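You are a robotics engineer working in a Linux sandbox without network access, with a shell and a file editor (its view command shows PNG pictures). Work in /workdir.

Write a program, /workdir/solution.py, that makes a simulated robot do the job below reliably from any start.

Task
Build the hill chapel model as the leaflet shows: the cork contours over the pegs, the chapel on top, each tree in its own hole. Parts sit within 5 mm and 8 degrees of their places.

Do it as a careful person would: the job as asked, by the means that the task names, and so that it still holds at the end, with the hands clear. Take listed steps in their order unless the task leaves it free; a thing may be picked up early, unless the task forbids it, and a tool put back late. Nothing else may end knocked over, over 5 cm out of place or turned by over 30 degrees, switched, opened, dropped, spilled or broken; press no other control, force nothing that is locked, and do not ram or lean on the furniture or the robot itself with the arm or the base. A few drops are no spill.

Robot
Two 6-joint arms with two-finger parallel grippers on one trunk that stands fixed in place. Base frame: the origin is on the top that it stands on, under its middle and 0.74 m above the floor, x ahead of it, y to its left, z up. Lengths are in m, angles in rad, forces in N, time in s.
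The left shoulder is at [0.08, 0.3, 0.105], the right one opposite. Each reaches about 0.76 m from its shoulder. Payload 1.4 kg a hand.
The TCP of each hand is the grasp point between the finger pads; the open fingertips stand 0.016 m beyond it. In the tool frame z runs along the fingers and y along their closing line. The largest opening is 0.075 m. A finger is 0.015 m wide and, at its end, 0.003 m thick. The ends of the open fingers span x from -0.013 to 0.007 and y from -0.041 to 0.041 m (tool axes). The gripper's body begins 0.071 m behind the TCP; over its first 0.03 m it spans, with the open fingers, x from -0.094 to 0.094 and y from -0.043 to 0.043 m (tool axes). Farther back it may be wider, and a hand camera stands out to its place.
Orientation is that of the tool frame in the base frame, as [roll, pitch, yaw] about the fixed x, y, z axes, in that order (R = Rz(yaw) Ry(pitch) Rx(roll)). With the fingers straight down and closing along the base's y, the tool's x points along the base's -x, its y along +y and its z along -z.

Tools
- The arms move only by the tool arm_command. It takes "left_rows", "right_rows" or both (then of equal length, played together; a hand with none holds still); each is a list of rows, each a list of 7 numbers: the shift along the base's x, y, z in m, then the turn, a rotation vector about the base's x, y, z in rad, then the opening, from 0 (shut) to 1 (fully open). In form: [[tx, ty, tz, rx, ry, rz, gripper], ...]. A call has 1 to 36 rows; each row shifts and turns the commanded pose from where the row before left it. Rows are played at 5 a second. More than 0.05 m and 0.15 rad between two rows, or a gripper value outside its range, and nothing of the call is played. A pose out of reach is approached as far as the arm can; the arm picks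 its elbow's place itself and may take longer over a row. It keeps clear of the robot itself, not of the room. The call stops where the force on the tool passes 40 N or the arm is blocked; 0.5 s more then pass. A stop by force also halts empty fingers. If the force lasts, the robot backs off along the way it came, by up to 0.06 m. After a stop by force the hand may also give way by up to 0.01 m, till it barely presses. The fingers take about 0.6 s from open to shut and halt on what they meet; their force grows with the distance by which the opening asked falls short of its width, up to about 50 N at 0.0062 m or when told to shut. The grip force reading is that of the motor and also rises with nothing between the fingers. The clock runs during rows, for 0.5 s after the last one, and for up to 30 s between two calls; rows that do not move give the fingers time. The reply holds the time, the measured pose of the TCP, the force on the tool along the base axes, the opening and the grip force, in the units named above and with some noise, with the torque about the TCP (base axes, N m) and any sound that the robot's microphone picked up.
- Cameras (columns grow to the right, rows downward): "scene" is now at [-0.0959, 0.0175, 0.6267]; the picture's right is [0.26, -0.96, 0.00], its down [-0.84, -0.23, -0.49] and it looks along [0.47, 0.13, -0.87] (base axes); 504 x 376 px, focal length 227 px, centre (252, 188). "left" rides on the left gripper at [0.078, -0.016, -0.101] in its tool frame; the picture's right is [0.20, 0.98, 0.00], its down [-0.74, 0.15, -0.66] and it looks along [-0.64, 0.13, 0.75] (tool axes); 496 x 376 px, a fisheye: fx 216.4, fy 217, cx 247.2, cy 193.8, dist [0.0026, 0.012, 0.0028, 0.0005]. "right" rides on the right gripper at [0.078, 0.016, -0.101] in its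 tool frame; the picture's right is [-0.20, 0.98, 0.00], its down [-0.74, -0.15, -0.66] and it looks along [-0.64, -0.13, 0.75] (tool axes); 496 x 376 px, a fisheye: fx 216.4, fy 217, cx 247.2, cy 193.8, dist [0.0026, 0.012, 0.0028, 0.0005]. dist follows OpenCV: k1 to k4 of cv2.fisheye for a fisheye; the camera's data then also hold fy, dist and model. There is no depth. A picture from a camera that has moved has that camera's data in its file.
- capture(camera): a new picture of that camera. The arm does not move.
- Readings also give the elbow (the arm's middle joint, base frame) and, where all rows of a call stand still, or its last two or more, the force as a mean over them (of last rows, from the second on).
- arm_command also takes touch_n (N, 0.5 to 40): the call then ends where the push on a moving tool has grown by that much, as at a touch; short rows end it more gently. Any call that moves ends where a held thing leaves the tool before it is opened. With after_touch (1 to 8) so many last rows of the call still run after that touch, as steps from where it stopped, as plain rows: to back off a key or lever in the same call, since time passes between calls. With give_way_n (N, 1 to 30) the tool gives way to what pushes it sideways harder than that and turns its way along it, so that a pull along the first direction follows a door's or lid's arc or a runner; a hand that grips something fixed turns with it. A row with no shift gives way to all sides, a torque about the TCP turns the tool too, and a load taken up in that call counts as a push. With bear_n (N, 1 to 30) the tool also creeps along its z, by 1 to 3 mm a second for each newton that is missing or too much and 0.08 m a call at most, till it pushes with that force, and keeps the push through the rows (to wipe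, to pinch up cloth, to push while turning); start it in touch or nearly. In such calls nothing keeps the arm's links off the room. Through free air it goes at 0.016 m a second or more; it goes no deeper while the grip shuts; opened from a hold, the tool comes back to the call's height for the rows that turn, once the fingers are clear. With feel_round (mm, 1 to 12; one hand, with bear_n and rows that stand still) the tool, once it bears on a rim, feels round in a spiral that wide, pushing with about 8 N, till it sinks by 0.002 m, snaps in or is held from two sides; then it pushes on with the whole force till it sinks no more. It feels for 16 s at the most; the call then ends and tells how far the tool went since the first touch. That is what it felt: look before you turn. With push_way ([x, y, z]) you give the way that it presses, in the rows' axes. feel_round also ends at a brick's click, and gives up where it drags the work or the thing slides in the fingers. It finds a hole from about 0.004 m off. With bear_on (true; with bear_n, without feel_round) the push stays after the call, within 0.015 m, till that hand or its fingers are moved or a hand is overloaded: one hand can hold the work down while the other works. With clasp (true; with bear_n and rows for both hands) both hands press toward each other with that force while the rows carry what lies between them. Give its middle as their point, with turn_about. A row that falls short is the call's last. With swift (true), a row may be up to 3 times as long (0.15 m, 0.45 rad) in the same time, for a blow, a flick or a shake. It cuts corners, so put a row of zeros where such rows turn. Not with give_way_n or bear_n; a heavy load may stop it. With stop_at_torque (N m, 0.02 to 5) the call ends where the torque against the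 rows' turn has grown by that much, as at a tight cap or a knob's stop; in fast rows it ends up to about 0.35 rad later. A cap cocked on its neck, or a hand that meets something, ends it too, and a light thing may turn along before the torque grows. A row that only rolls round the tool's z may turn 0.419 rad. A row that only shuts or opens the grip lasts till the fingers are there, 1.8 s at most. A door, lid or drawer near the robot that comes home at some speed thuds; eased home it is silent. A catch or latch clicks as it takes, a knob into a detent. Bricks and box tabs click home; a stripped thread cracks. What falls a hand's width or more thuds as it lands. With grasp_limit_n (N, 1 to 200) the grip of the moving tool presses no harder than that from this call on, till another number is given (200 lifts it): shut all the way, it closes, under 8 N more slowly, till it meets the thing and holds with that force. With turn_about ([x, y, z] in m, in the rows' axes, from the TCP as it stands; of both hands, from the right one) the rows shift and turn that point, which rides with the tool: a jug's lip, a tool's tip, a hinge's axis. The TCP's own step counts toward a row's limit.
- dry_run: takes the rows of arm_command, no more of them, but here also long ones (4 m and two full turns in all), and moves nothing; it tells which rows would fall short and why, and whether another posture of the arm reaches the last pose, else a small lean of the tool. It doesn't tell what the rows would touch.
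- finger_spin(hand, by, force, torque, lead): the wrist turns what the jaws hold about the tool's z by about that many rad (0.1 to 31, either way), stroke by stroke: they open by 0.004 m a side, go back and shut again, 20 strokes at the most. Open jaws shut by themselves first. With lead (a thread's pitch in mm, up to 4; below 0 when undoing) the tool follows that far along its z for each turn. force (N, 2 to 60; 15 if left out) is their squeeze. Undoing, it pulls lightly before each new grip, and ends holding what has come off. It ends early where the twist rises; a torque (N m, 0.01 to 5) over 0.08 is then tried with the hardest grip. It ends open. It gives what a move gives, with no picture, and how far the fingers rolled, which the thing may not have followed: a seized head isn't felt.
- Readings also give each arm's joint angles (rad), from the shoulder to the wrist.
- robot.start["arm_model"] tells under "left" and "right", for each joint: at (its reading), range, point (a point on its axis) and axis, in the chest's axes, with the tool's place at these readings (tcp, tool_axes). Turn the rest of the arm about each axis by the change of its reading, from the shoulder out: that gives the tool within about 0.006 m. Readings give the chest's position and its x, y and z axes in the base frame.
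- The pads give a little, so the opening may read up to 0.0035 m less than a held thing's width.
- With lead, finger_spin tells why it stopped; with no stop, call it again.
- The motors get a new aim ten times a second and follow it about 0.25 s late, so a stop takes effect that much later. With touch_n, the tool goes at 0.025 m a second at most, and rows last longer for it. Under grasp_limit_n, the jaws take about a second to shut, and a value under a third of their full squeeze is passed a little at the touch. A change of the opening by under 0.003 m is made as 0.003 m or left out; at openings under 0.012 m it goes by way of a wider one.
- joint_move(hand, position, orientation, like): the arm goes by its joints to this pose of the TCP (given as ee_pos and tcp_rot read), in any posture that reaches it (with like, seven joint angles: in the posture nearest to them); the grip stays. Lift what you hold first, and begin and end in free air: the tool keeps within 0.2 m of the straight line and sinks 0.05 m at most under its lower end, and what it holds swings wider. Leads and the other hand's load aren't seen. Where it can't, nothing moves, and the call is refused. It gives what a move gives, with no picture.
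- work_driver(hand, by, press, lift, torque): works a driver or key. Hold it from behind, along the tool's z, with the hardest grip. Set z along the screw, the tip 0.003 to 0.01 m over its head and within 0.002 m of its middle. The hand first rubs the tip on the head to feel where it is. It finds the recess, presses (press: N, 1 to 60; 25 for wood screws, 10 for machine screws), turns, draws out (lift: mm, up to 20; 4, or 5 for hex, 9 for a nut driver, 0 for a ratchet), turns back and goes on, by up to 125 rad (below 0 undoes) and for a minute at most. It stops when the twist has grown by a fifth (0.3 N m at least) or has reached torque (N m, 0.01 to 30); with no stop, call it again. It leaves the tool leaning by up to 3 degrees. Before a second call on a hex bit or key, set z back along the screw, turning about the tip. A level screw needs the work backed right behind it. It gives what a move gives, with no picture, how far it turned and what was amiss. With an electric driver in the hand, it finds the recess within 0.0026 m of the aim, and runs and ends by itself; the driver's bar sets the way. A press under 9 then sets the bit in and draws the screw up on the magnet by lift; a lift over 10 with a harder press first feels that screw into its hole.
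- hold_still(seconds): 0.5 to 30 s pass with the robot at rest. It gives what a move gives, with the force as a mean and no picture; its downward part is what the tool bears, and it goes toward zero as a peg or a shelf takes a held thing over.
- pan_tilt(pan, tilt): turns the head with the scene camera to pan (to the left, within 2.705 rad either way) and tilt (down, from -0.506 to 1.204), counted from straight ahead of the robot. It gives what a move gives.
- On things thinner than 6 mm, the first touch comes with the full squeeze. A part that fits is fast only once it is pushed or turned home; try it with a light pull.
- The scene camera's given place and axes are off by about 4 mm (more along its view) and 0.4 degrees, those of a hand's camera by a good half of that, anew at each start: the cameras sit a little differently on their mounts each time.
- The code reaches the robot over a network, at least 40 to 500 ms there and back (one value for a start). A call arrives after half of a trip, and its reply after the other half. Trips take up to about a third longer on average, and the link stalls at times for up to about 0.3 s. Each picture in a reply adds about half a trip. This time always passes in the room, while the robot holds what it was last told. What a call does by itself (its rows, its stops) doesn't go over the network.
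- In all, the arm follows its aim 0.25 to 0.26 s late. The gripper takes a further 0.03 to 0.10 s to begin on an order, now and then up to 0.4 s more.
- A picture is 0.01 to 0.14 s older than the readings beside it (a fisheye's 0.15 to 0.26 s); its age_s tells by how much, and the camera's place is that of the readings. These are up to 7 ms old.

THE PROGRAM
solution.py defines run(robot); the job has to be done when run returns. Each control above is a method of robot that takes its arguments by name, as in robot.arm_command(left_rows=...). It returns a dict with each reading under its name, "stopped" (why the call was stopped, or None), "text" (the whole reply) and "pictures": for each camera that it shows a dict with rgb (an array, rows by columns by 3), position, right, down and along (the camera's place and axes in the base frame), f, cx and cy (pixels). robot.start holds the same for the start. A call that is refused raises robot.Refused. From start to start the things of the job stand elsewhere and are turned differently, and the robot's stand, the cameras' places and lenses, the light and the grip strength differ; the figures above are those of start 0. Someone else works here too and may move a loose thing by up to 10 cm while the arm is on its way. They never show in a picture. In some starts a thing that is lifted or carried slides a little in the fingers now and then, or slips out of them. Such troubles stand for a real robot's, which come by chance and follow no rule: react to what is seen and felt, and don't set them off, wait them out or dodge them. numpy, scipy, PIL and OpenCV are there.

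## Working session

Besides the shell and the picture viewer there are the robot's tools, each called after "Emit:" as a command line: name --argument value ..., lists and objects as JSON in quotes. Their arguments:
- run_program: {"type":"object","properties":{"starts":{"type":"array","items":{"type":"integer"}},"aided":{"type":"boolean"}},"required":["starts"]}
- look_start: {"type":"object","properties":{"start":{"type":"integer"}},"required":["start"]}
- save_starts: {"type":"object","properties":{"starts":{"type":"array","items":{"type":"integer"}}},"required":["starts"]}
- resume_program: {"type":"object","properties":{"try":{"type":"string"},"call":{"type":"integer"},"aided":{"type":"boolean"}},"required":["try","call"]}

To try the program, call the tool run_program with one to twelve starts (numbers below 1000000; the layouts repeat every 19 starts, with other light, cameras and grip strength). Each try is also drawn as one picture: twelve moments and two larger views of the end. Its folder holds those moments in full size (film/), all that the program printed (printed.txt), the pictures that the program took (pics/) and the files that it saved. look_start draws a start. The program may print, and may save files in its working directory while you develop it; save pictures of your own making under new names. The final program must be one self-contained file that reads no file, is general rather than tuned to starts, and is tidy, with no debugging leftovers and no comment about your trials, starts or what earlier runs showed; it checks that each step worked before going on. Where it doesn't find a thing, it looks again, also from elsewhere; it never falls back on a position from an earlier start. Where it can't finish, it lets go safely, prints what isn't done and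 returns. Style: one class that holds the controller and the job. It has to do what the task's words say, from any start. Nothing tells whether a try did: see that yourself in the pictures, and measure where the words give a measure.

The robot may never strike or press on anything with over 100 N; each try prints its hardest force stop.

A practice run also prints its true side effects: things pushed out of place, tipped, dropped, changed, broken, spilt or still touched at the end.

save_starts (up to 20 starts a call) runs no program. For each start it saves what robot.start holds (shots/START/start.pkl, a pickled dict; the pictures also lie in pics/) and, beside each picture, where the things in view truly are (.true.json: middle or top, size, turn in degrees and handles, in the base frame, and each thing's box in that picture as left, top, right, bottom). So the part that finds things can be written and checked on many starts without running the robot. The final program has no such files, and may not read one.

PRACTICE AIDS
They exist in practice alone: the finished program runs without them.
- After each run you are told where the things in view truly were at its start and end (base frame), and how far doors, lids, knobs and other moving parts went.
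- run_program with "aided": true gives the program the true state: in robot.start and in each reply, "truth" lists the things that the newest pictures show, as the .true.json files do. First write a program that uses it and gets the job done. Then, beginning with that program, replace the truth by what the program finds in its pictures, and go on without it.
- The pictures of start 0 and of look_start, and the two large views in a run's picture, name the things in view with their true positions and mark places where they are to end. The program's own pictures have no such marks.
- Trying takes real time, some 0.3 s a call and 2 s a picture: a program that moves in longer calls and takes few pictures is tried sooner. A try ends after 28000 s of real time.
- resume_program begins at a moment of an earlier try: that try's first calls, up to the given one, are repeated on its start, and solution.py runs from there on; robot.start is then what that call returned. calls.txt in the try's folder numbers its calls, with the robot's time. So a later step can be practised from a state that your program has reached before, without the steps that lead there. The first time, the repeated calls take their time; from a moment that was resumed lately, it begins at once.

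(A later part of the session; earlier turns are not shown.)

```bash
cd /workdir/src; cat d_class.py
```

```text
class ChapelBuilder:
    """Sees, plans and moves the two arms to build the model."""

    def __init__(self, robot):
        self.robot, self.state, self.spread = robot, np.zeros(0), np.zeros((0, 0))
        self.arms = [self.new_arm(name) for name in SIDES]
        head = self.new_node("head", None, np.eye(4), [0] * 6)
        self.scene = self.new_node("scene", head, np.eye(4), [0.004] * 3 + [0.007] * 3 + [0.3] * 3)
        self.things = {}
        for name in ["baseboard", "leaflet", *OUTLINES, "rack", *RACK_ROW, "tower", "spire", "nave"]:
            kind = name.split()[0]
            self.things[name] = self.new_node(name, None, None, [0] * 6, kind=kind, shape=SHAPES[kind], sure=False, missed=0)
        self.board, self.rack, self.stages = self.things["baseboard"], self.things["rack"], stages()
        self.table = self.bare = self.latest = None
        self.read(robot.start)

    # ------------------------------------------------------------------------------- the estimate

    def new_node(self, name, parent, T, sigmas, **fields):
        """A frame that rides on a parent (None: the table), with its errors in the filter's state."""
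        block = slice(len(self.state), len(self.state) + len(sigmas))
        self.state, self.spread = np.pad(self.state, (0, len(sigmas))), np.pad(self.spread, (0, len(sigmas)))
        self.spread[block, block] = np.diag(np.square(sigmas))
        return Record(name=name, parent=parent, T=T, block=block, **fields)

    def new_arm(self, name):
        """Each joint's reading errs by an offset, by sag under load, by play and by a drifting rest."""
        start = self.robot.start
        foot = self.new_node("foot", None, shift(0.06, 0.3 * SIDES[name]), [0.007] * 3 + [0.015] * 3)
        tool = pose(Rotation.from_euler("xyz", start[name + "_tcp_rot"]).as_matrix(), start[name + "_ee_pos"])
        q = joint_angles(inverse(foot.T) @ tool)
        arm = self.new_node(name, foot, None, np.r_[[0.04] * 6, 0, 0.002, 0.003, 0.01, 0.01, 0.01, [0.002] * 6, DRIFT],
                            side=SIDES[name], q=q, command=q, parked=np.array([q[0], -0.3, 1.12, 1.5, 0, 0]), held=None,
                            grip=FULL_OPENING, play=np.zeros(6), bias=np.zeros(6), friction=np.ones(6), fumbles=[])
        arm.camera = self.new_node(name, arm, inverse(tool) @ given_pose(start["pictures"][name]),
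                                   [0.002] * 3 + [0.006] * 3 + [0.5, 0.5, 0.3])
        return arm

    def read(self, reply):
        for arm in self.arms:
            tool = pose(Rotation.from_euler("xyz", reply[arm.name + "_tcp_rot"]).as_matrix(), reply[arm.name + "_ee_pos"])
            self.note_motion(arm, tool)
            arm.opening = reply[arm.name + "_opening"]

    def note_motion(self, arm, tool):
        """Take a new reading of the tool's pose; the drifting part of the error fades as the arm moves."""
        q = joint_angles(inverse(arm.parent.T) @ tool)
        drift = slice(arm.block.stop - 6, arm.block.stop)
        fade = np.exp(-abs(q - arm.q).sum() / 0.4)
        self.state[drift] *= fade
        self.spread[drift] *= fade
        self.spread[:, drift] *= fade
        self.spread[drift, drift] += np.diag((1 - fade ** 2) * DRIFT ** 2)
        arm.play, arm.q = np.clip(arm.play + (q - arm.q) / 0.004, -1, 1), q
        arm.causes = np.array([np.ones(6), gravity_torques(q), arm.play, np.ones(6)])

    def joint_errors(self, arm, state):
        return (state[arm.block].reshape(4, 6) * arm.causes).sum(0)

    def placement(self, node, state):
        """A node's pose, and the twist that it gets from a change of the state."""
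        if node is None:
            return np.eye(4), np.zeros((6, len(state)))
        base, twists = self.placement(node.parent, state)
        if node in self.arms:
            frames = base @ links(node.q + self.joint_errors(node, state))
            twists[:, node.block] = (joint_twists(frames)[:, None] * node.causes).reshape(6, -1)
            return frames[-1], twists
        T = base @ nudged(node.T, state[node.block])
        twists[:, node.block][:, :6] = lever(base[:3, :3], T[:3, 3])
        return T, twists

    def where(self, node):
        return self.placement(node, self.state)[0]

    def put_node(self, node, parent, T, sigmas):
        """Start afresh with a node at pose T on a parent."""
        node.parent, node.T, node.sure = parent, T, True
        self.state[node.block] = self.spread[node.block] = self.spread[:, node.block] = 0
        self.loosen(node, sigmas)

    def loosened(self, spread, node, sigmas):
        """The spread with more doubt about an arm's joints or a thing's pose; a held one turns about the pads."""
        spread, last, causes = spread.copy(), slice(node.block.stop - 6, node.block.stop), np.diag(sigmas)
        if node.parent in self.arms:
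            causes = lever(np.eye(3), 0.008 * Z - node.T[:3, 3]) @ causes
        spread[last, last] += causes @ causes.T
        return spread

    def loosen(self, node, sigmas):
        self.spread = self.loosened(self.spread, node, sigmas)

    def relative(self, node, parent):
        return inverse(self.where(parent)) @ self.where(node)

    def arm_solids(self, arm, q, opening):
        """Fingers, hand and links for joint readings q."""
        frames = np.moveaxis(self.where(arm.parent) @ links(q + self.joint_errors(arm, self.state)), -3, 0)
        parts = [(FINGERS[side], frames[-1] @ shift(y=side * opening / 2)) for side in FINGERS]
        parts += [(HANDS[arm.side], frames[-1]), *zip(LINK_SHAPES[::-1], frames[3::-1])]
        return [Record(shape=body, T=T) for body, T in parts]

    def robot_solids(self, without=None, parked=False):
        solids = [solid for arm in self.arms if arm is not without
                  for solid in self.arm_solids(arm, arm.parked if parked else arm.q, arm.opening)]
        return solids + [Record(shape=STAND, T=np.eye(4))]

    def solids(self, things):
        return [Record(shape=thing.shape, T=self.where(thing)) for thing in things]

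    def is_mounted(self, thing):
        return any(seat.part is thing for stage in self.stages for seat in stage)

    def sure_things(self):
        return [thing for thing in self.things.values() if thing.sure and getattr(thing.parent, "sure", True)]

    # ------------------------------------------------------------------------------------- seeing

    def fit(self, data, camera, things, spread):
        """The state and spread that a picture leads to, and how well each thing then agrees with it."""
        pic, state, arm = picture(data, self.table), self.state, camera.parent
        focal, centre = pic.focal, pic.centre
        carried = [(thing, thing.shape, np.eye(4)) for thing in things]
        blockers = self.robot_solids(without=arm)
        if arm in self.arms:
            carried += [(arm, FINGERS[side], shift(y=side * arm.opening / 2)) for side in FINGERS]
            carried += [(arm, HANDS[arm.side], np.eye(4))]
            blockers += self.arm_solids(arm, arm.q, arm.opening)[-2:]
        edged = [item for item in carried if item[1].slack and not (item[0] is arm and arm.held)]
        hiding = [item for item in carried if not item[1].slack or (item[0] is arm and arm.held)]
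        for turn in range(9):
            pic.T, camera_twists = self.placement(camera, state)
            lens = state[camera.block][6:]
            pic.centre, pic.focal = centre + lens[:2], focal + lens[2]
            placed = [self.placement(node, state) for node, _, _ in edged]
            targets = [Record(shape=body, T=T @ offset) for (_, body, offset), (T, _) in zip(edged, placed)]
            pic.blockers = blockers + [Record(shape=body, T=self.placement(node, state)[0] @ offset)
                                       for node, body, offset in hiding]
            edges = expected_edges(pic, targets, pic.blockers)
            rows = np.zeros((len(edges.owner), len(state)))
            for number, (_, twists) in enumerate(placed):
                rows[edges.owner == number] = edges.twist[edges.owner == number] @ (twists - camera_twists)
            rows[:, camera.block][:, 6:] = np.c_[edges.across, (edges.across * (edges.pixel - centre) / focal).sum(1)]
            used = np.flatnonzero(rows.any(0) & (spread.diagonal() > 0))
            rows, prior = rows[:, used], spread[np.ix_(used, used)]
            doubt = np.sqrt(((rows @ prior) * rows).sum(1) + edges.noise ** 2)
            reach = np.maximum(np.minimum(3 * doubt, 30) * 0.65 ** turn, np.maximum(2, 2.5 * edges.noise))
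            errors, clarity = seen_edges(pic, edges, reach)
            weights = clarity / (1 + np.bincount(edges.owner)[edges.owner] / 60)
            pull, information, errors = robust_step(rows, errors, weights, edges.noise, reach, prior, (state - self.state)[used])
            state = self.state + spread[:, used] @ pull
            if turn and (reach <= np.maximum(2, 2.5 * edges.noise)).all():
                break
        spread = spread - spread[:, used] @ np.linalg.solve(np.eye(len(used)) + information @ prior, information) @ spread[used]
        found, expected = agreement(edges, errors, clarity, len(edged))
        names = [thing.name for thing in things]
        pic.T, pic.blockers, pic.edges, pic.errors = self.placement(camera, state)[0], pic.blockers + targets[len(things):], edges, errors * np.where(clarity > 0, 1, np.nan)
        pic.found, pic.expected = dict(zip(names, found)), dict(zip(names, expected))
        pic.share = {name: (pic.found[name] + 1) / (pic.expected[name] + 1) for name in names}
        return Record(pic=pic, state=state, spread=(spread + spread.T) / 2)

    def absorb(self, data, camera, wanted=None):
        """Correct the estimate by a picture. Things that it shows a little off are followed; those
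        that it doesn't show where they should be are no longer sure."""
        if camera is self.scene:
            camera.parent.T = given_pose(data)
        else:
            self.note_motion(camera.parent, given_pose(data) @ inverse(camera.T))
        things, spread = self.sure_things(), self.spread
        best = self.fit(data, camera, things, spread)
        loose = [thing for thing in things if best.pic.expected[thing.name] > 15 and not self.is_mounted(thing)]
        doubtful = [thing for thing in loose if best.pic.share[thing.name] < 0.5]
        for _ in range(2 if doubtful else 0):
            wider = self.spread
            for thing in doubtful:
                wider = self.loosened(wider, thing, JOLT * (FLAT if thing.parent is None else 1))
            trial = self.fit(data, camera, things, wider)
            better = [thing for thing in doubtful if trial.pic.share[thing.name] > max(0.55, best.pic.share[thing.name] + 0.2)]
            if len(better) == len(doubtful):
                best, spread = trial, wider
            if len(better) in (0, len(doubtful)):
                break
            doubtful = better
        for thing in loose:
            shortfall = 0.35 * best.pic.expected[thing.name] - best.pic.found[thing.name]
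            thing.missed = max(thing.missed + shortfall, 0) if best.pic.share[thing.name] < 0.5 else 0
        lost = [thing for thing in loose if thing.missed > (8 if thing is wanted else 25)]
        for thing in lost:
            thing.sure, thing.missed = thing.parent in lost, 0
        if lost:
            best = self.fit(data, camera, self.sure_things(), spread)
        self.state, self.spread, self.latest = best.state, best.spread, best.pic
        return best.pic

    def look(self, camera, wanted=None):
        return self.absorb(self.robot.capture(camera=camera.name)["pictures"][camera.name], camera, wanted)

    def search(self, thing, pics):
        """Look for a thing, with what rides on it, on the table in pictures; true if it is found."""
        riders = [moved(piece, rider.T) for rider in self.things.values() if rider.parent is thing and rider.sure
                  for piece in rider.shape.pieces]
        body = shape(*thing.shape.pieces, *riders, slack=0.0005) if riders else thing.shape
        others = self.solids(self.sure_things())
        pics = [Record(**{**vars(pic), "blockers": pic.blockers + others}) for pic in pics]
        for pic in pics:
            prepare_search(pic, pic.blockers)
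        allowed = cv2.dilate(np.uint8(self.table), np.ones((41, 41))) > 0 if thing.kind == "leaflet" else self.table
        turns = np.arange(0, 2 * np.pi / FOLDS.get(thing.kind, 1) - 0.01, np.pi / 18)
        sigmas = np.array([0.003 + 0.07 * body.radius] * 3 + [0.12] * 3) * FLAT
        fits = [fit_alone(body, T, sigmas, pics) for T in likely_poses(body, np.eye(4), turns, pics, allowed, 8)]
        share, T = max([(found / (expected + 8), T) for T, found, expected in fits], key=lambda fit: fit[0], default=(0, None))
        if share < 0.45:
            return False
        if self.board.T is not None:
            T = max(T @ likenesses(thing.kind), key=lambda turned: turned[:3, 0] @ self.where(self.board)[:3, 0])
        self.put_node(thing, None, T, sigmas * 0.6)
        return True
```

```bash
cd /workdir/src; cat e_move.py e_plan.py
```

```text
    # ------------------------------------------------------------------------------------- moving

    def readings_for(self, arm, T):
        """The joint readings at which the tool is truly at T."""
        return joint_angles(inverse(self.where(arm.parent)) @ T) - self.joint_errors(arm, self.state)

    def tool_at(self, arm, q):
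        return self.where(arm.parent) @ links(q + self.joint_errors(arm, self.state))[..., -1, :, :]

    def drive(self, arm, waypoints, pace=0.012, grip=None, free=True):
        """Go through joint readings, aiming ahead of each joint by its friction, which is learnt
        in free air. True unless the move was stopped."""
        commands, before, senses = [arm.command], arm.q, np.zeros(6)
        for q in waypoints:
            moving = abs(q - before) > 0.0005
            lead = arm.bias + np.sign(q - before) * moving * arm.friction * friction_lags(q)
            commands += [before + lead] * int(abs(q - before).max() > 0.1) + [q + lead]
            senses, before = np.where(moving, np.sign(q - before), senses), q
        aims = [arm.command]
        for a, b in zip(commands, commands[1:]):
            fine = links(np.linspace(a, b, 9))[:, -1]
            steps = np.array([between(A, B) for A, B in zip(fine, fine[1:])])
            count = 8 * max(norm(steps[:, :3], axis=1).max() / pace, norm(steps[:, 3:], axis=1).max() / 0.13)
            aims += list(np.linspace(a, b, int(count) + 2)[1:])
        aims = np.array(aims + aims[-1:])
        poses = links(aims)[:, -1]
        arm.grip = arm.grip if grip is None else float(np.clip(grip, 0, FULL_OPENING))
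        rows = [[*between(A, B).tolist(), arm.grip / FULL_OPENING] for A, B in zip(poses, poses[1:])]
        for first in range(0, len(rows), 36):
            reply = self.robot.arm_command(**{arm.name + "_rows": rows[first:first + 36]})
            self.read(reply)
            if reply["stopped"] and "measured" in reply["stopped"]:
                arm.command = arm.q
                return False
            if reply["stopped"]:
                # Other stops leave the aim on the path, as far along as the tool got.
                path = np.linspace(aims[:-1], aims[1:], 20).reshape(-1, 6)
                apart = (links(path)[:, -1] - links(arm.q)[-1]) * (0.1, 0.1, 0.1, 1)
                arm.command = path[norm(apart, axis=(1, 2)).argmin()]
                return False
        arm.command, lags = commands[-1], friction_lags(arm.q)
        surprise = free * abs(senses) * np.clip(arm.command - arm.q - arm.bias - senses * arm.friction * lags, -0.008, 0.008)
        arm.bias += 0.35 * surprise
        arm.friction = np.clip(arm.friction + 0.1 * senses * surprise / lags, 0.6, 1.6)
        return True

    def glide(self, arm, poses, pace=0.016, **options):
        """Move the tool in straight lines through true poses."""
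        path = [self.where(arm)]
        for T in poses:
            start, step = path[-1], between(path[-1], T)
            path += [nudged(start, share * step) for share in np.linspace(0, 1, int(norm(step[:3]) / 0.015) + 2)[1:]]
        return self.drive(arm, np.clip(self.readings_for(arm, np.array(path[1:])), LOWEST, HIGHEST), pace, **options)

    def settle(self, arm, T, point, weights, tolerance, tries=3, **options):
        """Bring the tool to pose T, as judged at a point in its frame. Each joint that moves stops a
        little at random, so only those move that gain more than that. Gives the error that remains."""
        for attempt in range(tries + 1):
            frames = self.where(arm.parent) @ links(arm.q + self.joint_errors(arm, self.state))
            here = frames[-1] @ shift(*point)
            error = weights * between(here, T @ shift(*point))
            effects = weights[:, None] * (lever(np.eye(3), -here[:3, 3]) @ joint_twists(frames))
            effects = effects * np.array(list(product((0, 1), repeat=6)))[:, None]
            steps = np.linalg.solve(effects.swapaxes(1, 2) @ effects + 2e-5 * np.eye(6), (error @ effects)[..., None])
            risks = ((effects @ steps)[..., 0] - error) ** 2 + ((SCATTER * effects) ** 2).sum(2)
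            step = steps[risks.sum(1).argmin(), :, 0]
            if norm(error) < tolerance or attempt == tries or not step.any():
                break
            if not self.drive(arm, [np.clip(arm.q + step, LOWEST, HIGHEST)], **options):
                return np.inf
        return norm(error)

    def shove(self, arm, T, point, force):
        """Aim the tool at pose T and bear straight down at a point in its frame, then ease off."""
        frames = links(arm.q)
        rise = (lever(np.eye(3), -apply(frames[-1], point[None])[0]) @ joint_twists(frames))[2]
        aim = np.clip(self.readings_for(arm, T) - force * rise / STIFFNESS, LOWEST, HIGHEST)
        if self.drive(arm, [aim], 0.008, free=False):
            self.drive(arm, [arm.q], 0.04, free=False)

    def clearance(self, arm, q, opening, solids, load=None, enough=0.02):
        """How far the arm at readings q stays from things, the table and the robot; bulky parts count
        as nearer. load: a shape and its pose in the tool's frame."""
        moving = self.arm_solids(arm, q, opening)
        spares = [0, 0, 0.004, 0.008, 0.008, 0.008]
        pairs = list(zip(moving, spares))
        if load:
            pairs.append((Record(shape=load[0], T=moving[2].T @ load[1]), 0))
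        fixed = solids + self.robot_solids(without=arm, parked=True)
        gaps = np.full(len(q), enough)
        for number, (solid, spare) in enumerate(pairs):
            gaps = np.minimum(gaps, apply(solid.T, solid.shape.corners)[..., 2].min(-1) - spare)
            for other in fixed + (moving[-2:] if number not in (3, 4, 5) else []):
                spare_too = spare + (0.008 if other.shape.slack is None else 2 * other.shape.slack)
                gaps = np.minimum(gaps, gap(solid.shape, solid.T, other.shape, other.T, enough + spare_too) - spare_too)
        return gaps

    def obstacles(self, *but):
        return self.solids(thing for thing in self.things.values()
                           if thing.T is not None and thing.parent not in self.arms and thing not in but)

    def load_of(self, arm):
        return arm.held and (arm.held.shape, self.relative(arm.held, arm))

    def raised(self, arm, q, height, tuck):
        """Readings that lift the tool to a height, drawn in by tuck or as far as the arm's length asks."""
        T = links(q)[-1]
        inward = min(tuck, max(0, norm(T[:2, 3]) - 0.22)) + np.linspace(0, 0.3, 31)
        options = joint_angles(shift(-inward * np.cos(q[0]), -inward * np.sin(q[0]), max(0, height - T[2, 3])) @ T)
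        return np.clip(options[np.argmax(options[:, 2] > 0.6)], LOWEST, HIGHEST)

    def route(self, arm, goal, opening):
        """Waypoints to the readings goal that pass well over everything, or None."""
        things, load = self.obstacles(), self.load_of(arm)
        top = max([PEG_TOP] + [apply(solid.T, solid.shape.corners)[:, 2].max() for solid in things if solid.shape.radius < 0.2])
        best = (0.0, None)
        for extra, tuck in product((0.06, 0.12, 0.2), (0, 0.07, 0.15)):
            path = [arm.q, *[self.raised(arm, q, top + extra, tuck) for q in (arm.q, goal)], goal]
            if abs(goal - arm.q).max() < 0.35 and (extra, tuck) == (0.06, 0):
                path = [arm.q, goal]
            q = np.vstack([np.linspace(a, b, int(abs(b - a).max() / 0.04) + 2) for a, b in zip(path, path[1:])])
            gaps = self.clearance(arm, q, opening, things, load)
            tools = links(q)[:, -1, :3, 3]
            wanted = np.min([gaps[end] - 0.002 + 0.15 * norm(tools - tools[end], axis=1) for end in (0, -1)], 0)
            margin = (gaps - np.minimum(wanted, 0.018)).min()
            if margin >= 0:
                return path[1:]
            if gaps.min() > best[0]:
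                best = (gaps.min(), path[1:])
        return best[1]

    def travel(self, arm, goal, grip=None):
        """Go to the readings goal through free air, with the other arm parked; true on arrival."""
        if goal is not arm.parked and not all(self.park(other) for other in self.arms if other is not arm):
            return False
        path = self.route(arm, goal, max(arm.opening, grip or 0))
        return path is not None and self.drive(arm, path, 0.04, grip)

    def park(self, arm):
        return abs(arm.q - arm.parked).max() < 0.08 or self.travel(arm, arm.parked)

    def view(self, arm, target, turn=0.0):
        """Take a picture of a place from well above, with the hand turned so far from facing it."""
        facing = np.arctan2(*(target - self.where(arm.parent)[:3, 3])[1::-1])
        tilt, heading, away = np.array(list(product(np.radians(range(0, 61, 10)), np.radians(range(-90, 91, 15)), (0.17, 0.22, 0.28, 0.35)))).T
        tools = shift(*target) @ spin(Z, facing + heading) @ spin(Y, -tilt) @ FINGERS_DOWN @ shift(z=-away)
        q = self.readings_for(arm, tools)
        costs = abs(heading - turn) + 2 * abs(tilt - 0.4) + 6 * away
        order = [i for i in np.argsort(costs) if leeway(q[i]) > 0.05 and tools[i, 2, 3] > 0.16][:60]
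        clear = self.clearance(arm, q[order], FULL_OPENING, self.obstacles(), self.load_of(arm), 0.04) > 0.035 if order else []
        for i in np.array(order, int)[clear][:3]:
            if self.travel(arm, q[i]):
                return self.look(arm.camera)
        return None

    # ----------------------------------------------------------------------------------- planning

    def strain(self, arm, tools, care=1.0):
        """Readings for tool poses, and what it costs the arm to hold them (infinite beyond its reach)."""
        q = self.readings_for(arm, tools)
        slack = leeway(q)
        costs = 0.04 / np.maximum(slack, 0.01) + 0.1 * (q[..., [1, 4, 5]] ** 2).sum(-1) + np.maximum(1.1 - q[..., 2], 0)
        return q, np.where((slack > 0.02 * care) & (tools[..., 2, 2] < -0.3), costs, np.inf)

    def ways(self, arm, kind, grasps, T, mouth, others, putting, care=1.0):
        """What it costs with each grasp to take a part from pose T or to put it there (infinite if
        the arm can't), and how the part is best turned, or let go above T, for that."""
        body, variants, extras = SHAPES[kind], np.eye(4)[None], np.zeros(1)
        if kind in TREES or (kind in FOLDS and putting):
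            variants = likenesses(kind)
            extras = 3.0 * (kind not in TREES) * (np.arange(len(variants)) > 0)
        elif putting and mouth > 0.025:
            drops = np.arange(0, mouth - 0.02, 0.008)
            variants, extras = shift(z=drops), 12 * drops
        variant, number = np.indices((len(variants), len(grasps.T))).reshape(2, -1)
        poses = T @ variants[variant]
        tools, lift = poses @ grasps.T[number], rise(mouth) - variants[variant, 2, 3]
        steps = [tools, backed_off(tools, lift / 2, 0), *[backed_off(tools, lift, RETREAT * share) for share in (0, 0.5, 1)]]
        q, strains = self.strain(arm, np.array(steps), care)
        costs = grasps.cost[number] + extras[variant] + strains.max(0)
        costs += sum(1.5 * np.exp(-(norm(q[0] - fumble, axis=1) / 0.3) ** 2) for fumble in arm.fumbles)
        alive, least = np.flatnonzero(np.isfinite(costs)), np.full(len(costs), 0.008)
        opening = grasps.width[number] + grasps.play[number] * (RELEASE if putting else 2)
        for step in (0, 2, 4, 1, 3):
            if not len(alive):
                break
            load = (body, inverse(grasps.T[number[alive]])) if step > 2 else None
            hand = self.arm_solids(arm, q[step, alive], opening[alive])[:3]
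            own = [gap(part.shape, part.T, body, poses[alive], 0.008) for part in hand]
            gaps = np.min([self.clearance(arm, q[step, alive], opening[alive], others, load, 0.008), *own], 0)
            least[alive] = np.minimum(least[alive], gaps)
            alive = alive[gaps > 0.0025 * care - 0.0017]
        if len(alive) and not putting:
            alive = alive[self.clearance(arm, q[0, alive], grasps.width[number[alive]], others, None, 0.001) > 0]
        sights = (backed_off(tools, lift, 0) @ arm.camera.T)[alive, :3, 3] - T[:3, 3] - 0.015 * Z
        hidden = cast(others, T[:3, 3] + 0.015 * Z, sights / norm(sights, axis=1)[:, None])[0] < norm(sights, axis=1)
        table = np.full(len(costs), np.inf)
        table[alive] = costs[alive] + 0.002 / (least[alive] + 0.002) + 1.5 * hidden * (kind not in OUTLINES)
        table = table.reshape(len(variants), -1)
        return table.min(0), variants[table.argmin(0)]

    def options(self, kind, T, mouth, others, putting):
        """The costs of the ways to take or put a part, by arm and grasp."""
        return np.array([self.ways(arm, kind, GRASPS[kind], T, mouth, others, putting)[0] for arm in self.arms])

    def goal_of(self, seat):
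        return self.where(self.board) @ seat.T

    def seat_of(self, thing):
        return next(seat for stage in self.stages for seat in stage if seat.kind == thing.kind and not seat.part)

    def due_before(self, seat):
        """The parts that will be added to the model before a seat's turn comes."""
        earlier = takewhile(lambda stage: seat not in stage, self.stages)
        return [Record(shape=SHAPES[other.kind], T=self.goal_of(other)) for stage in earlier for other in stage if not other.part]

    def loose_parts(self):
        return [thing for thing in self.sure_things() if thing.kind in GRASPS and thing.parent is None]

    def depth_of(self, thing):
        """How far a part has to be lifted to come off its peg or out of its hole."""
        if thing.parent is self.rack:
            return 0.016
        offsets = [(self.relative(thing, self.board)[:3, 3] - seat.T[:3, 3], seat.mouth)
                   for stage in self.stages for seat in stage if seat.kind == thing.kind]
        return max([0] + [mouth - offset[2] for offset, mouth in offsets if norm(offset[:2]) < 0.004])

    def takes(self, thing):
        return self.options(thing.kind, self.where(thing), self.depth_of(thing), self.obstacles(thing), False)

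    def choose(self, seats):
        """Which of a step's open seats to fill next, and with which part, so that the others stay easy."""
        kinds = {seat.kind for seat in seats}
        parts = [thing for thing in self.things.values() if thing.kind in kinds and not self.is_mounted(thing)]
        pairings = [order for order in permutations(parts, len(seats)) if all(a.kind == b.kind for a, b in zip(order, seats))]
        if len(seats) == 1 or any(part.T is None for part in parts):
            return pairings[0][0], seats[0]
        takes, costs, standing = {part.name: self.takes(part) for part in parts}, {}, self.obstacles(*parts)
        for seat in seats:
            filled = [Record(shape=SHAPES[other.kind], T=self.goal_of(other)) for other in seats if other is not seat]
            now, last = [self.options(seat.kind, self.goal_of(seat), seat.mouth, standing + more, True) for more in ([], filled)]
            for part in parts:
                if part.kind == seat.kind:
                    take, relay = takes[part.name], 4 if part.kind not in TREES else 30
                    first, later = [min((take + put).min(), take.min() + put.min() + relay, 40) for put in (now, last)]
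                    costs[part.name, seat.name] = (first, min(later, first + 10))
        return min(((sum(costs[part.name, seat.name][seat is not seats[first]] for part, seat in zip(order, seats)),
                     order[first], seats[first]) for order in pairings for first in range(len(seats))),
                   key=lambda choice: choice[0])[1:]

    def room_at(self, thing, poses, others):
        """How far a part at these poses would be from other things."""
        room = np.full(len(poses), 0.03)
        for other in others + self.robot_solids(parked=True):
            free = np.flatnonzero(room > 0)
            room[free] = np.minimum(room[free], gap(thing.shape, poses[free], other.shape, other.T, 0.03))
        return room

    def resting_places(self, thing, others):
        """Upright poses for a part on the bare table, and how much room each leaves."""
        places = GRID[::6, ::6][self.bare[::6, ::6]]
        yaws = np.arctan2(*self.where(self.board)[1::-1, 0]) + np.radians(np.arange(0, 360, 30))
        poses = (shift(*places.T)[:, None] @ spin(Z, yaws)).reshape(-1, 4, 4)
        margin = cv2.erode(np.uint8(self.bare), np.ones((11, 11))) > 0
        poses = poses[margin[cells_at(apply(poses, thing.shape.pieces[0].rings[0, ::3 if thing.kind in OUTLINES else 1]))].all(1)]
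        room = self.room_at(thing, poses, others)
        return poses[room > 0.012], room[room > 0.012]

    def ease(self, poses, grasps, costs):
        """A quick guess of the least cost of a part's poses, given costs by arm and grasp."""
        found = np.full(len(poses), np.inf)
        for arm, row in zip(self.arms, costs):
            some = cheapest(row, 24)
            strains = self.strain(arm, poses[:, None] @ grasps.T[some], 4)[1]
            found = np.minimum(found, (strains + row[some]).min(1, initial=np.inf))
        return found

    def relay(self, thing, seat, grasps, takes, others, waiting=()):
        """Where to set a part down, away from the things that wait for it, so that it can be taken anew
        and put on its seat: the cost of it all, that pose, and the cost by arm and grasp of getting it there."""
        later = others + self.due_before(seat)
        puts = self.options(thing.kind, self.goal_of(seat), seat.mouth, later, True)
        poses, room = self.resting_places(thing, later)
        guesses = self.ease(poses, grasps, takes) + self.ease(poses, GRASPS[thing.kind], puts) + 0.02 / room
        guesses += 2 * norm(poses[:, :3, 3] - self.where(thing)[:3, 3], axis=1)
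        for other in waiting:
            guesses[norm(poses[:, :3, 3] - self.where(other)[:3, 3], axis=1) < 0.27] = np.inf
        best = (np.inf, None, takes + np.inf)
        for attempt in range(30):
            if not np.isfinite(guesses).any() or (attempt > 3 and best[1] is not None):
                break
            T = poses[guesses.argmin()]
            guesses[(norm(poses[:, :3, 3] - T[:3, 3], axis=1) < 0.04) & (poses[:, :3, 0] @ T[:3, 0] > 0.8)] = np.inf
            there = takes + [self.ways(arm, thing.kind, grasps, T, 0, others, True)[0] for arm in self.arms]
            onward = puts + self.options(thing.kind, T, 0, later, False) if np.isfinite(there).any() else there
            if there.min() + onward.min() < best[0]:
                best = (there.min() + onward.min(), T, there)
        return best

    def plan_carry(self, thing, seat, others, waiting):
        """A move that takes a part to its seat, or to a spot on the table on its way; or None."""
        takes, grasps = self.options(thing.kind, self.where(thing), self.depth_of(thing), others, False), GRASPS[thing.kind]
        puts = self.options(thing.kind, self.goal_of(seat), seat.mouth, others, True)
        costs, spot = takes + puts + (np.inf if waiting else 0), None
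        if thing.kind not in TREES and np.isfinite(takes.min() + puts.min()) and costs.min() > takes.min() + puts.min() + 2.5:
            cost, T, there = self.relay(thing, seat, grasps, takes, others, waiting)
            if cost < costs.min() + 1:
                costs, spot = there, T
        if np.isinf(costs.min()):
            return None
        number, grasp = np.unravel_index(costs.argmin(), costs.shape)
        return Record(thing=thing, seat=seat, arm=self.arms[number], grasp=pick_out(grasps, [grasp]), spot=spot,
                      hardship=takes[number, grasp], tow=None)

    def tow_line(self, arm, thing, starts, step, others):
        """The cost and the first and last hook of the best clear way to drag a contour by a step."""
        T = self.where(thing)
        ends = self.ways(arm, thing.kind, HOOKS, shift(*step) @ T, 0, others, False)[0]
        turns = 3 - np.einsum("aij,bij->ab", HOOKS.T[:, :3, :3], HOOKS.T[:, :3, :3])
        costs = starts[:, None] + ends + np.where(turns < 0.25, 3 * turns, np.inf)
        for first, last in zip(*np.unravel_index(cheapest(costs, 12), costs.shape)):
            line = between(T @ HOOKS.T[first], shift(*step) @ T @ HOOKS.T[last])
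            q, strains = self.strain(arm, np.array([nudged(T @ HOOKS.T[first], share * line) for share in np.linspace(0, 1, 8)]))
            if np.isfinite(strains).all() and self.clearance(arm, q, 0, others, None, 0.002).min() > 0:
                return costs[first, last], first, last
        return np.inf, None, None

    def plan_tow(self, thing, seat, others):
        """A move that drags a contour by its window to where it is easy to pinch; or None."""
        if thing.kind not in WINDOWED or self.depth_of(thing):
            return None
        T, grasps = self.where(thing), GRASPS[thing.kind]
        starts = [self.ways(arm, thing.kind, HOOKS, T, 0, others, False)[0] for arm in self.arms]
        steps, poses = towed(thing.shape, T)
        room = np.minimum.accumulate(self.room_at(thing, poses.reshape(-1, 4, 4), others).reshape(poses.shape[:2]), 1)
        safe = (room > min(0.008, self.room_at(thing, T[None], others)[0])) & self.table[cells_at(apply(poses, thing.shape.corners))].all(-1)
        if np.isinf(starts).all() or not safe.any():
            return None
        steps, poses, extras = steps[safe], poses[safe], 4 * norm(steps[safe], axis=1) + 0.02 / np.maximum(room[safe], 0.001)
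        puts = self.options(thing.kind, self.goal_of(seat), seat.mouth, others, True)
        puts = np.minimum(puts, puts.min() + grasps.cost + 4)

        def onward(T):
            return (puts + self.options(thing.kind, T, 0, others, False)).min()

        guesses, best = extras + self.ease(poses, grasps, puts), (np.inf, None)
        for index in cheapest(guesses, 100):
            cost = onward(poses[index]) if guesses[index] + 2 * np.min(starts) < best[0] else np.inf
            if np.isfinite(cost):
                cost = extras[index] + np.mean([min(onward(poses[index] @ spin(Z, turn)), cost + 3) for turn in (-0.15, 0.15)])
            for arm, row in zip(self.arms, starts):
                if cost + 2 * row.min() < best[0]:
                    more, first, last = self.tow_line(arm, thing, row, steps[index], others)
                    if cost + more < best[0]:
                        tow = Record(tool=inverse(T) @ shift(*steps[index]) @ T @ HOOKS.T[last], end=inverse(T) @ poses[index])
                        best = (cost + more, Record(thing=thing, arm=arm, grasp=pick_out(HOOKS, [first]), tow=tow))
        return best[1]

    def plan(self, thing, seat, waiting=()):
        """The next move that gets a part toward its seat, or out of the way of the things that wait
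        for it; if other parts hinder that, the move of one of them. None if there is no such move."""
        here = self.where(thing)[:3, 3]
        near = sorted((other for other in self.loose_parts() if other is not thing and other not in waiting),
                      key=lambda other: norm(self.where(other)[:3, 3] - here))
        for count in range(min(len(near), 3) + 1):
            others = self.obstacles(thing, *near[:count])
            move = self.plan_carry(thing, seat, others, waiting)
            if move is None or move.hardship > 4:
                move = self.plan_tow(thing, seat, others) or move
            if move:
                return self.plan(near[count - 1], self.seat_of(near[count - 1]), [*waiting, thing]) if count else move
        return None

    def foresee(self):
        """A move that gets a chapel part out from where the hill would shut it in; or None."""
        fixed = self.obstacles(*self.loose_parts())
        for part in self.loose_parts():
            if part.kind in ("nave", "tower", "spire"):
                hill = self.due_before(self.seat_of(part))
                if hill and np.isinf(self.options(part.kind, self.where(part), 0, fixed + hill, False)).all():
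                    return self.plan(part, self.seat_of(part), [self.board])
        return None
```

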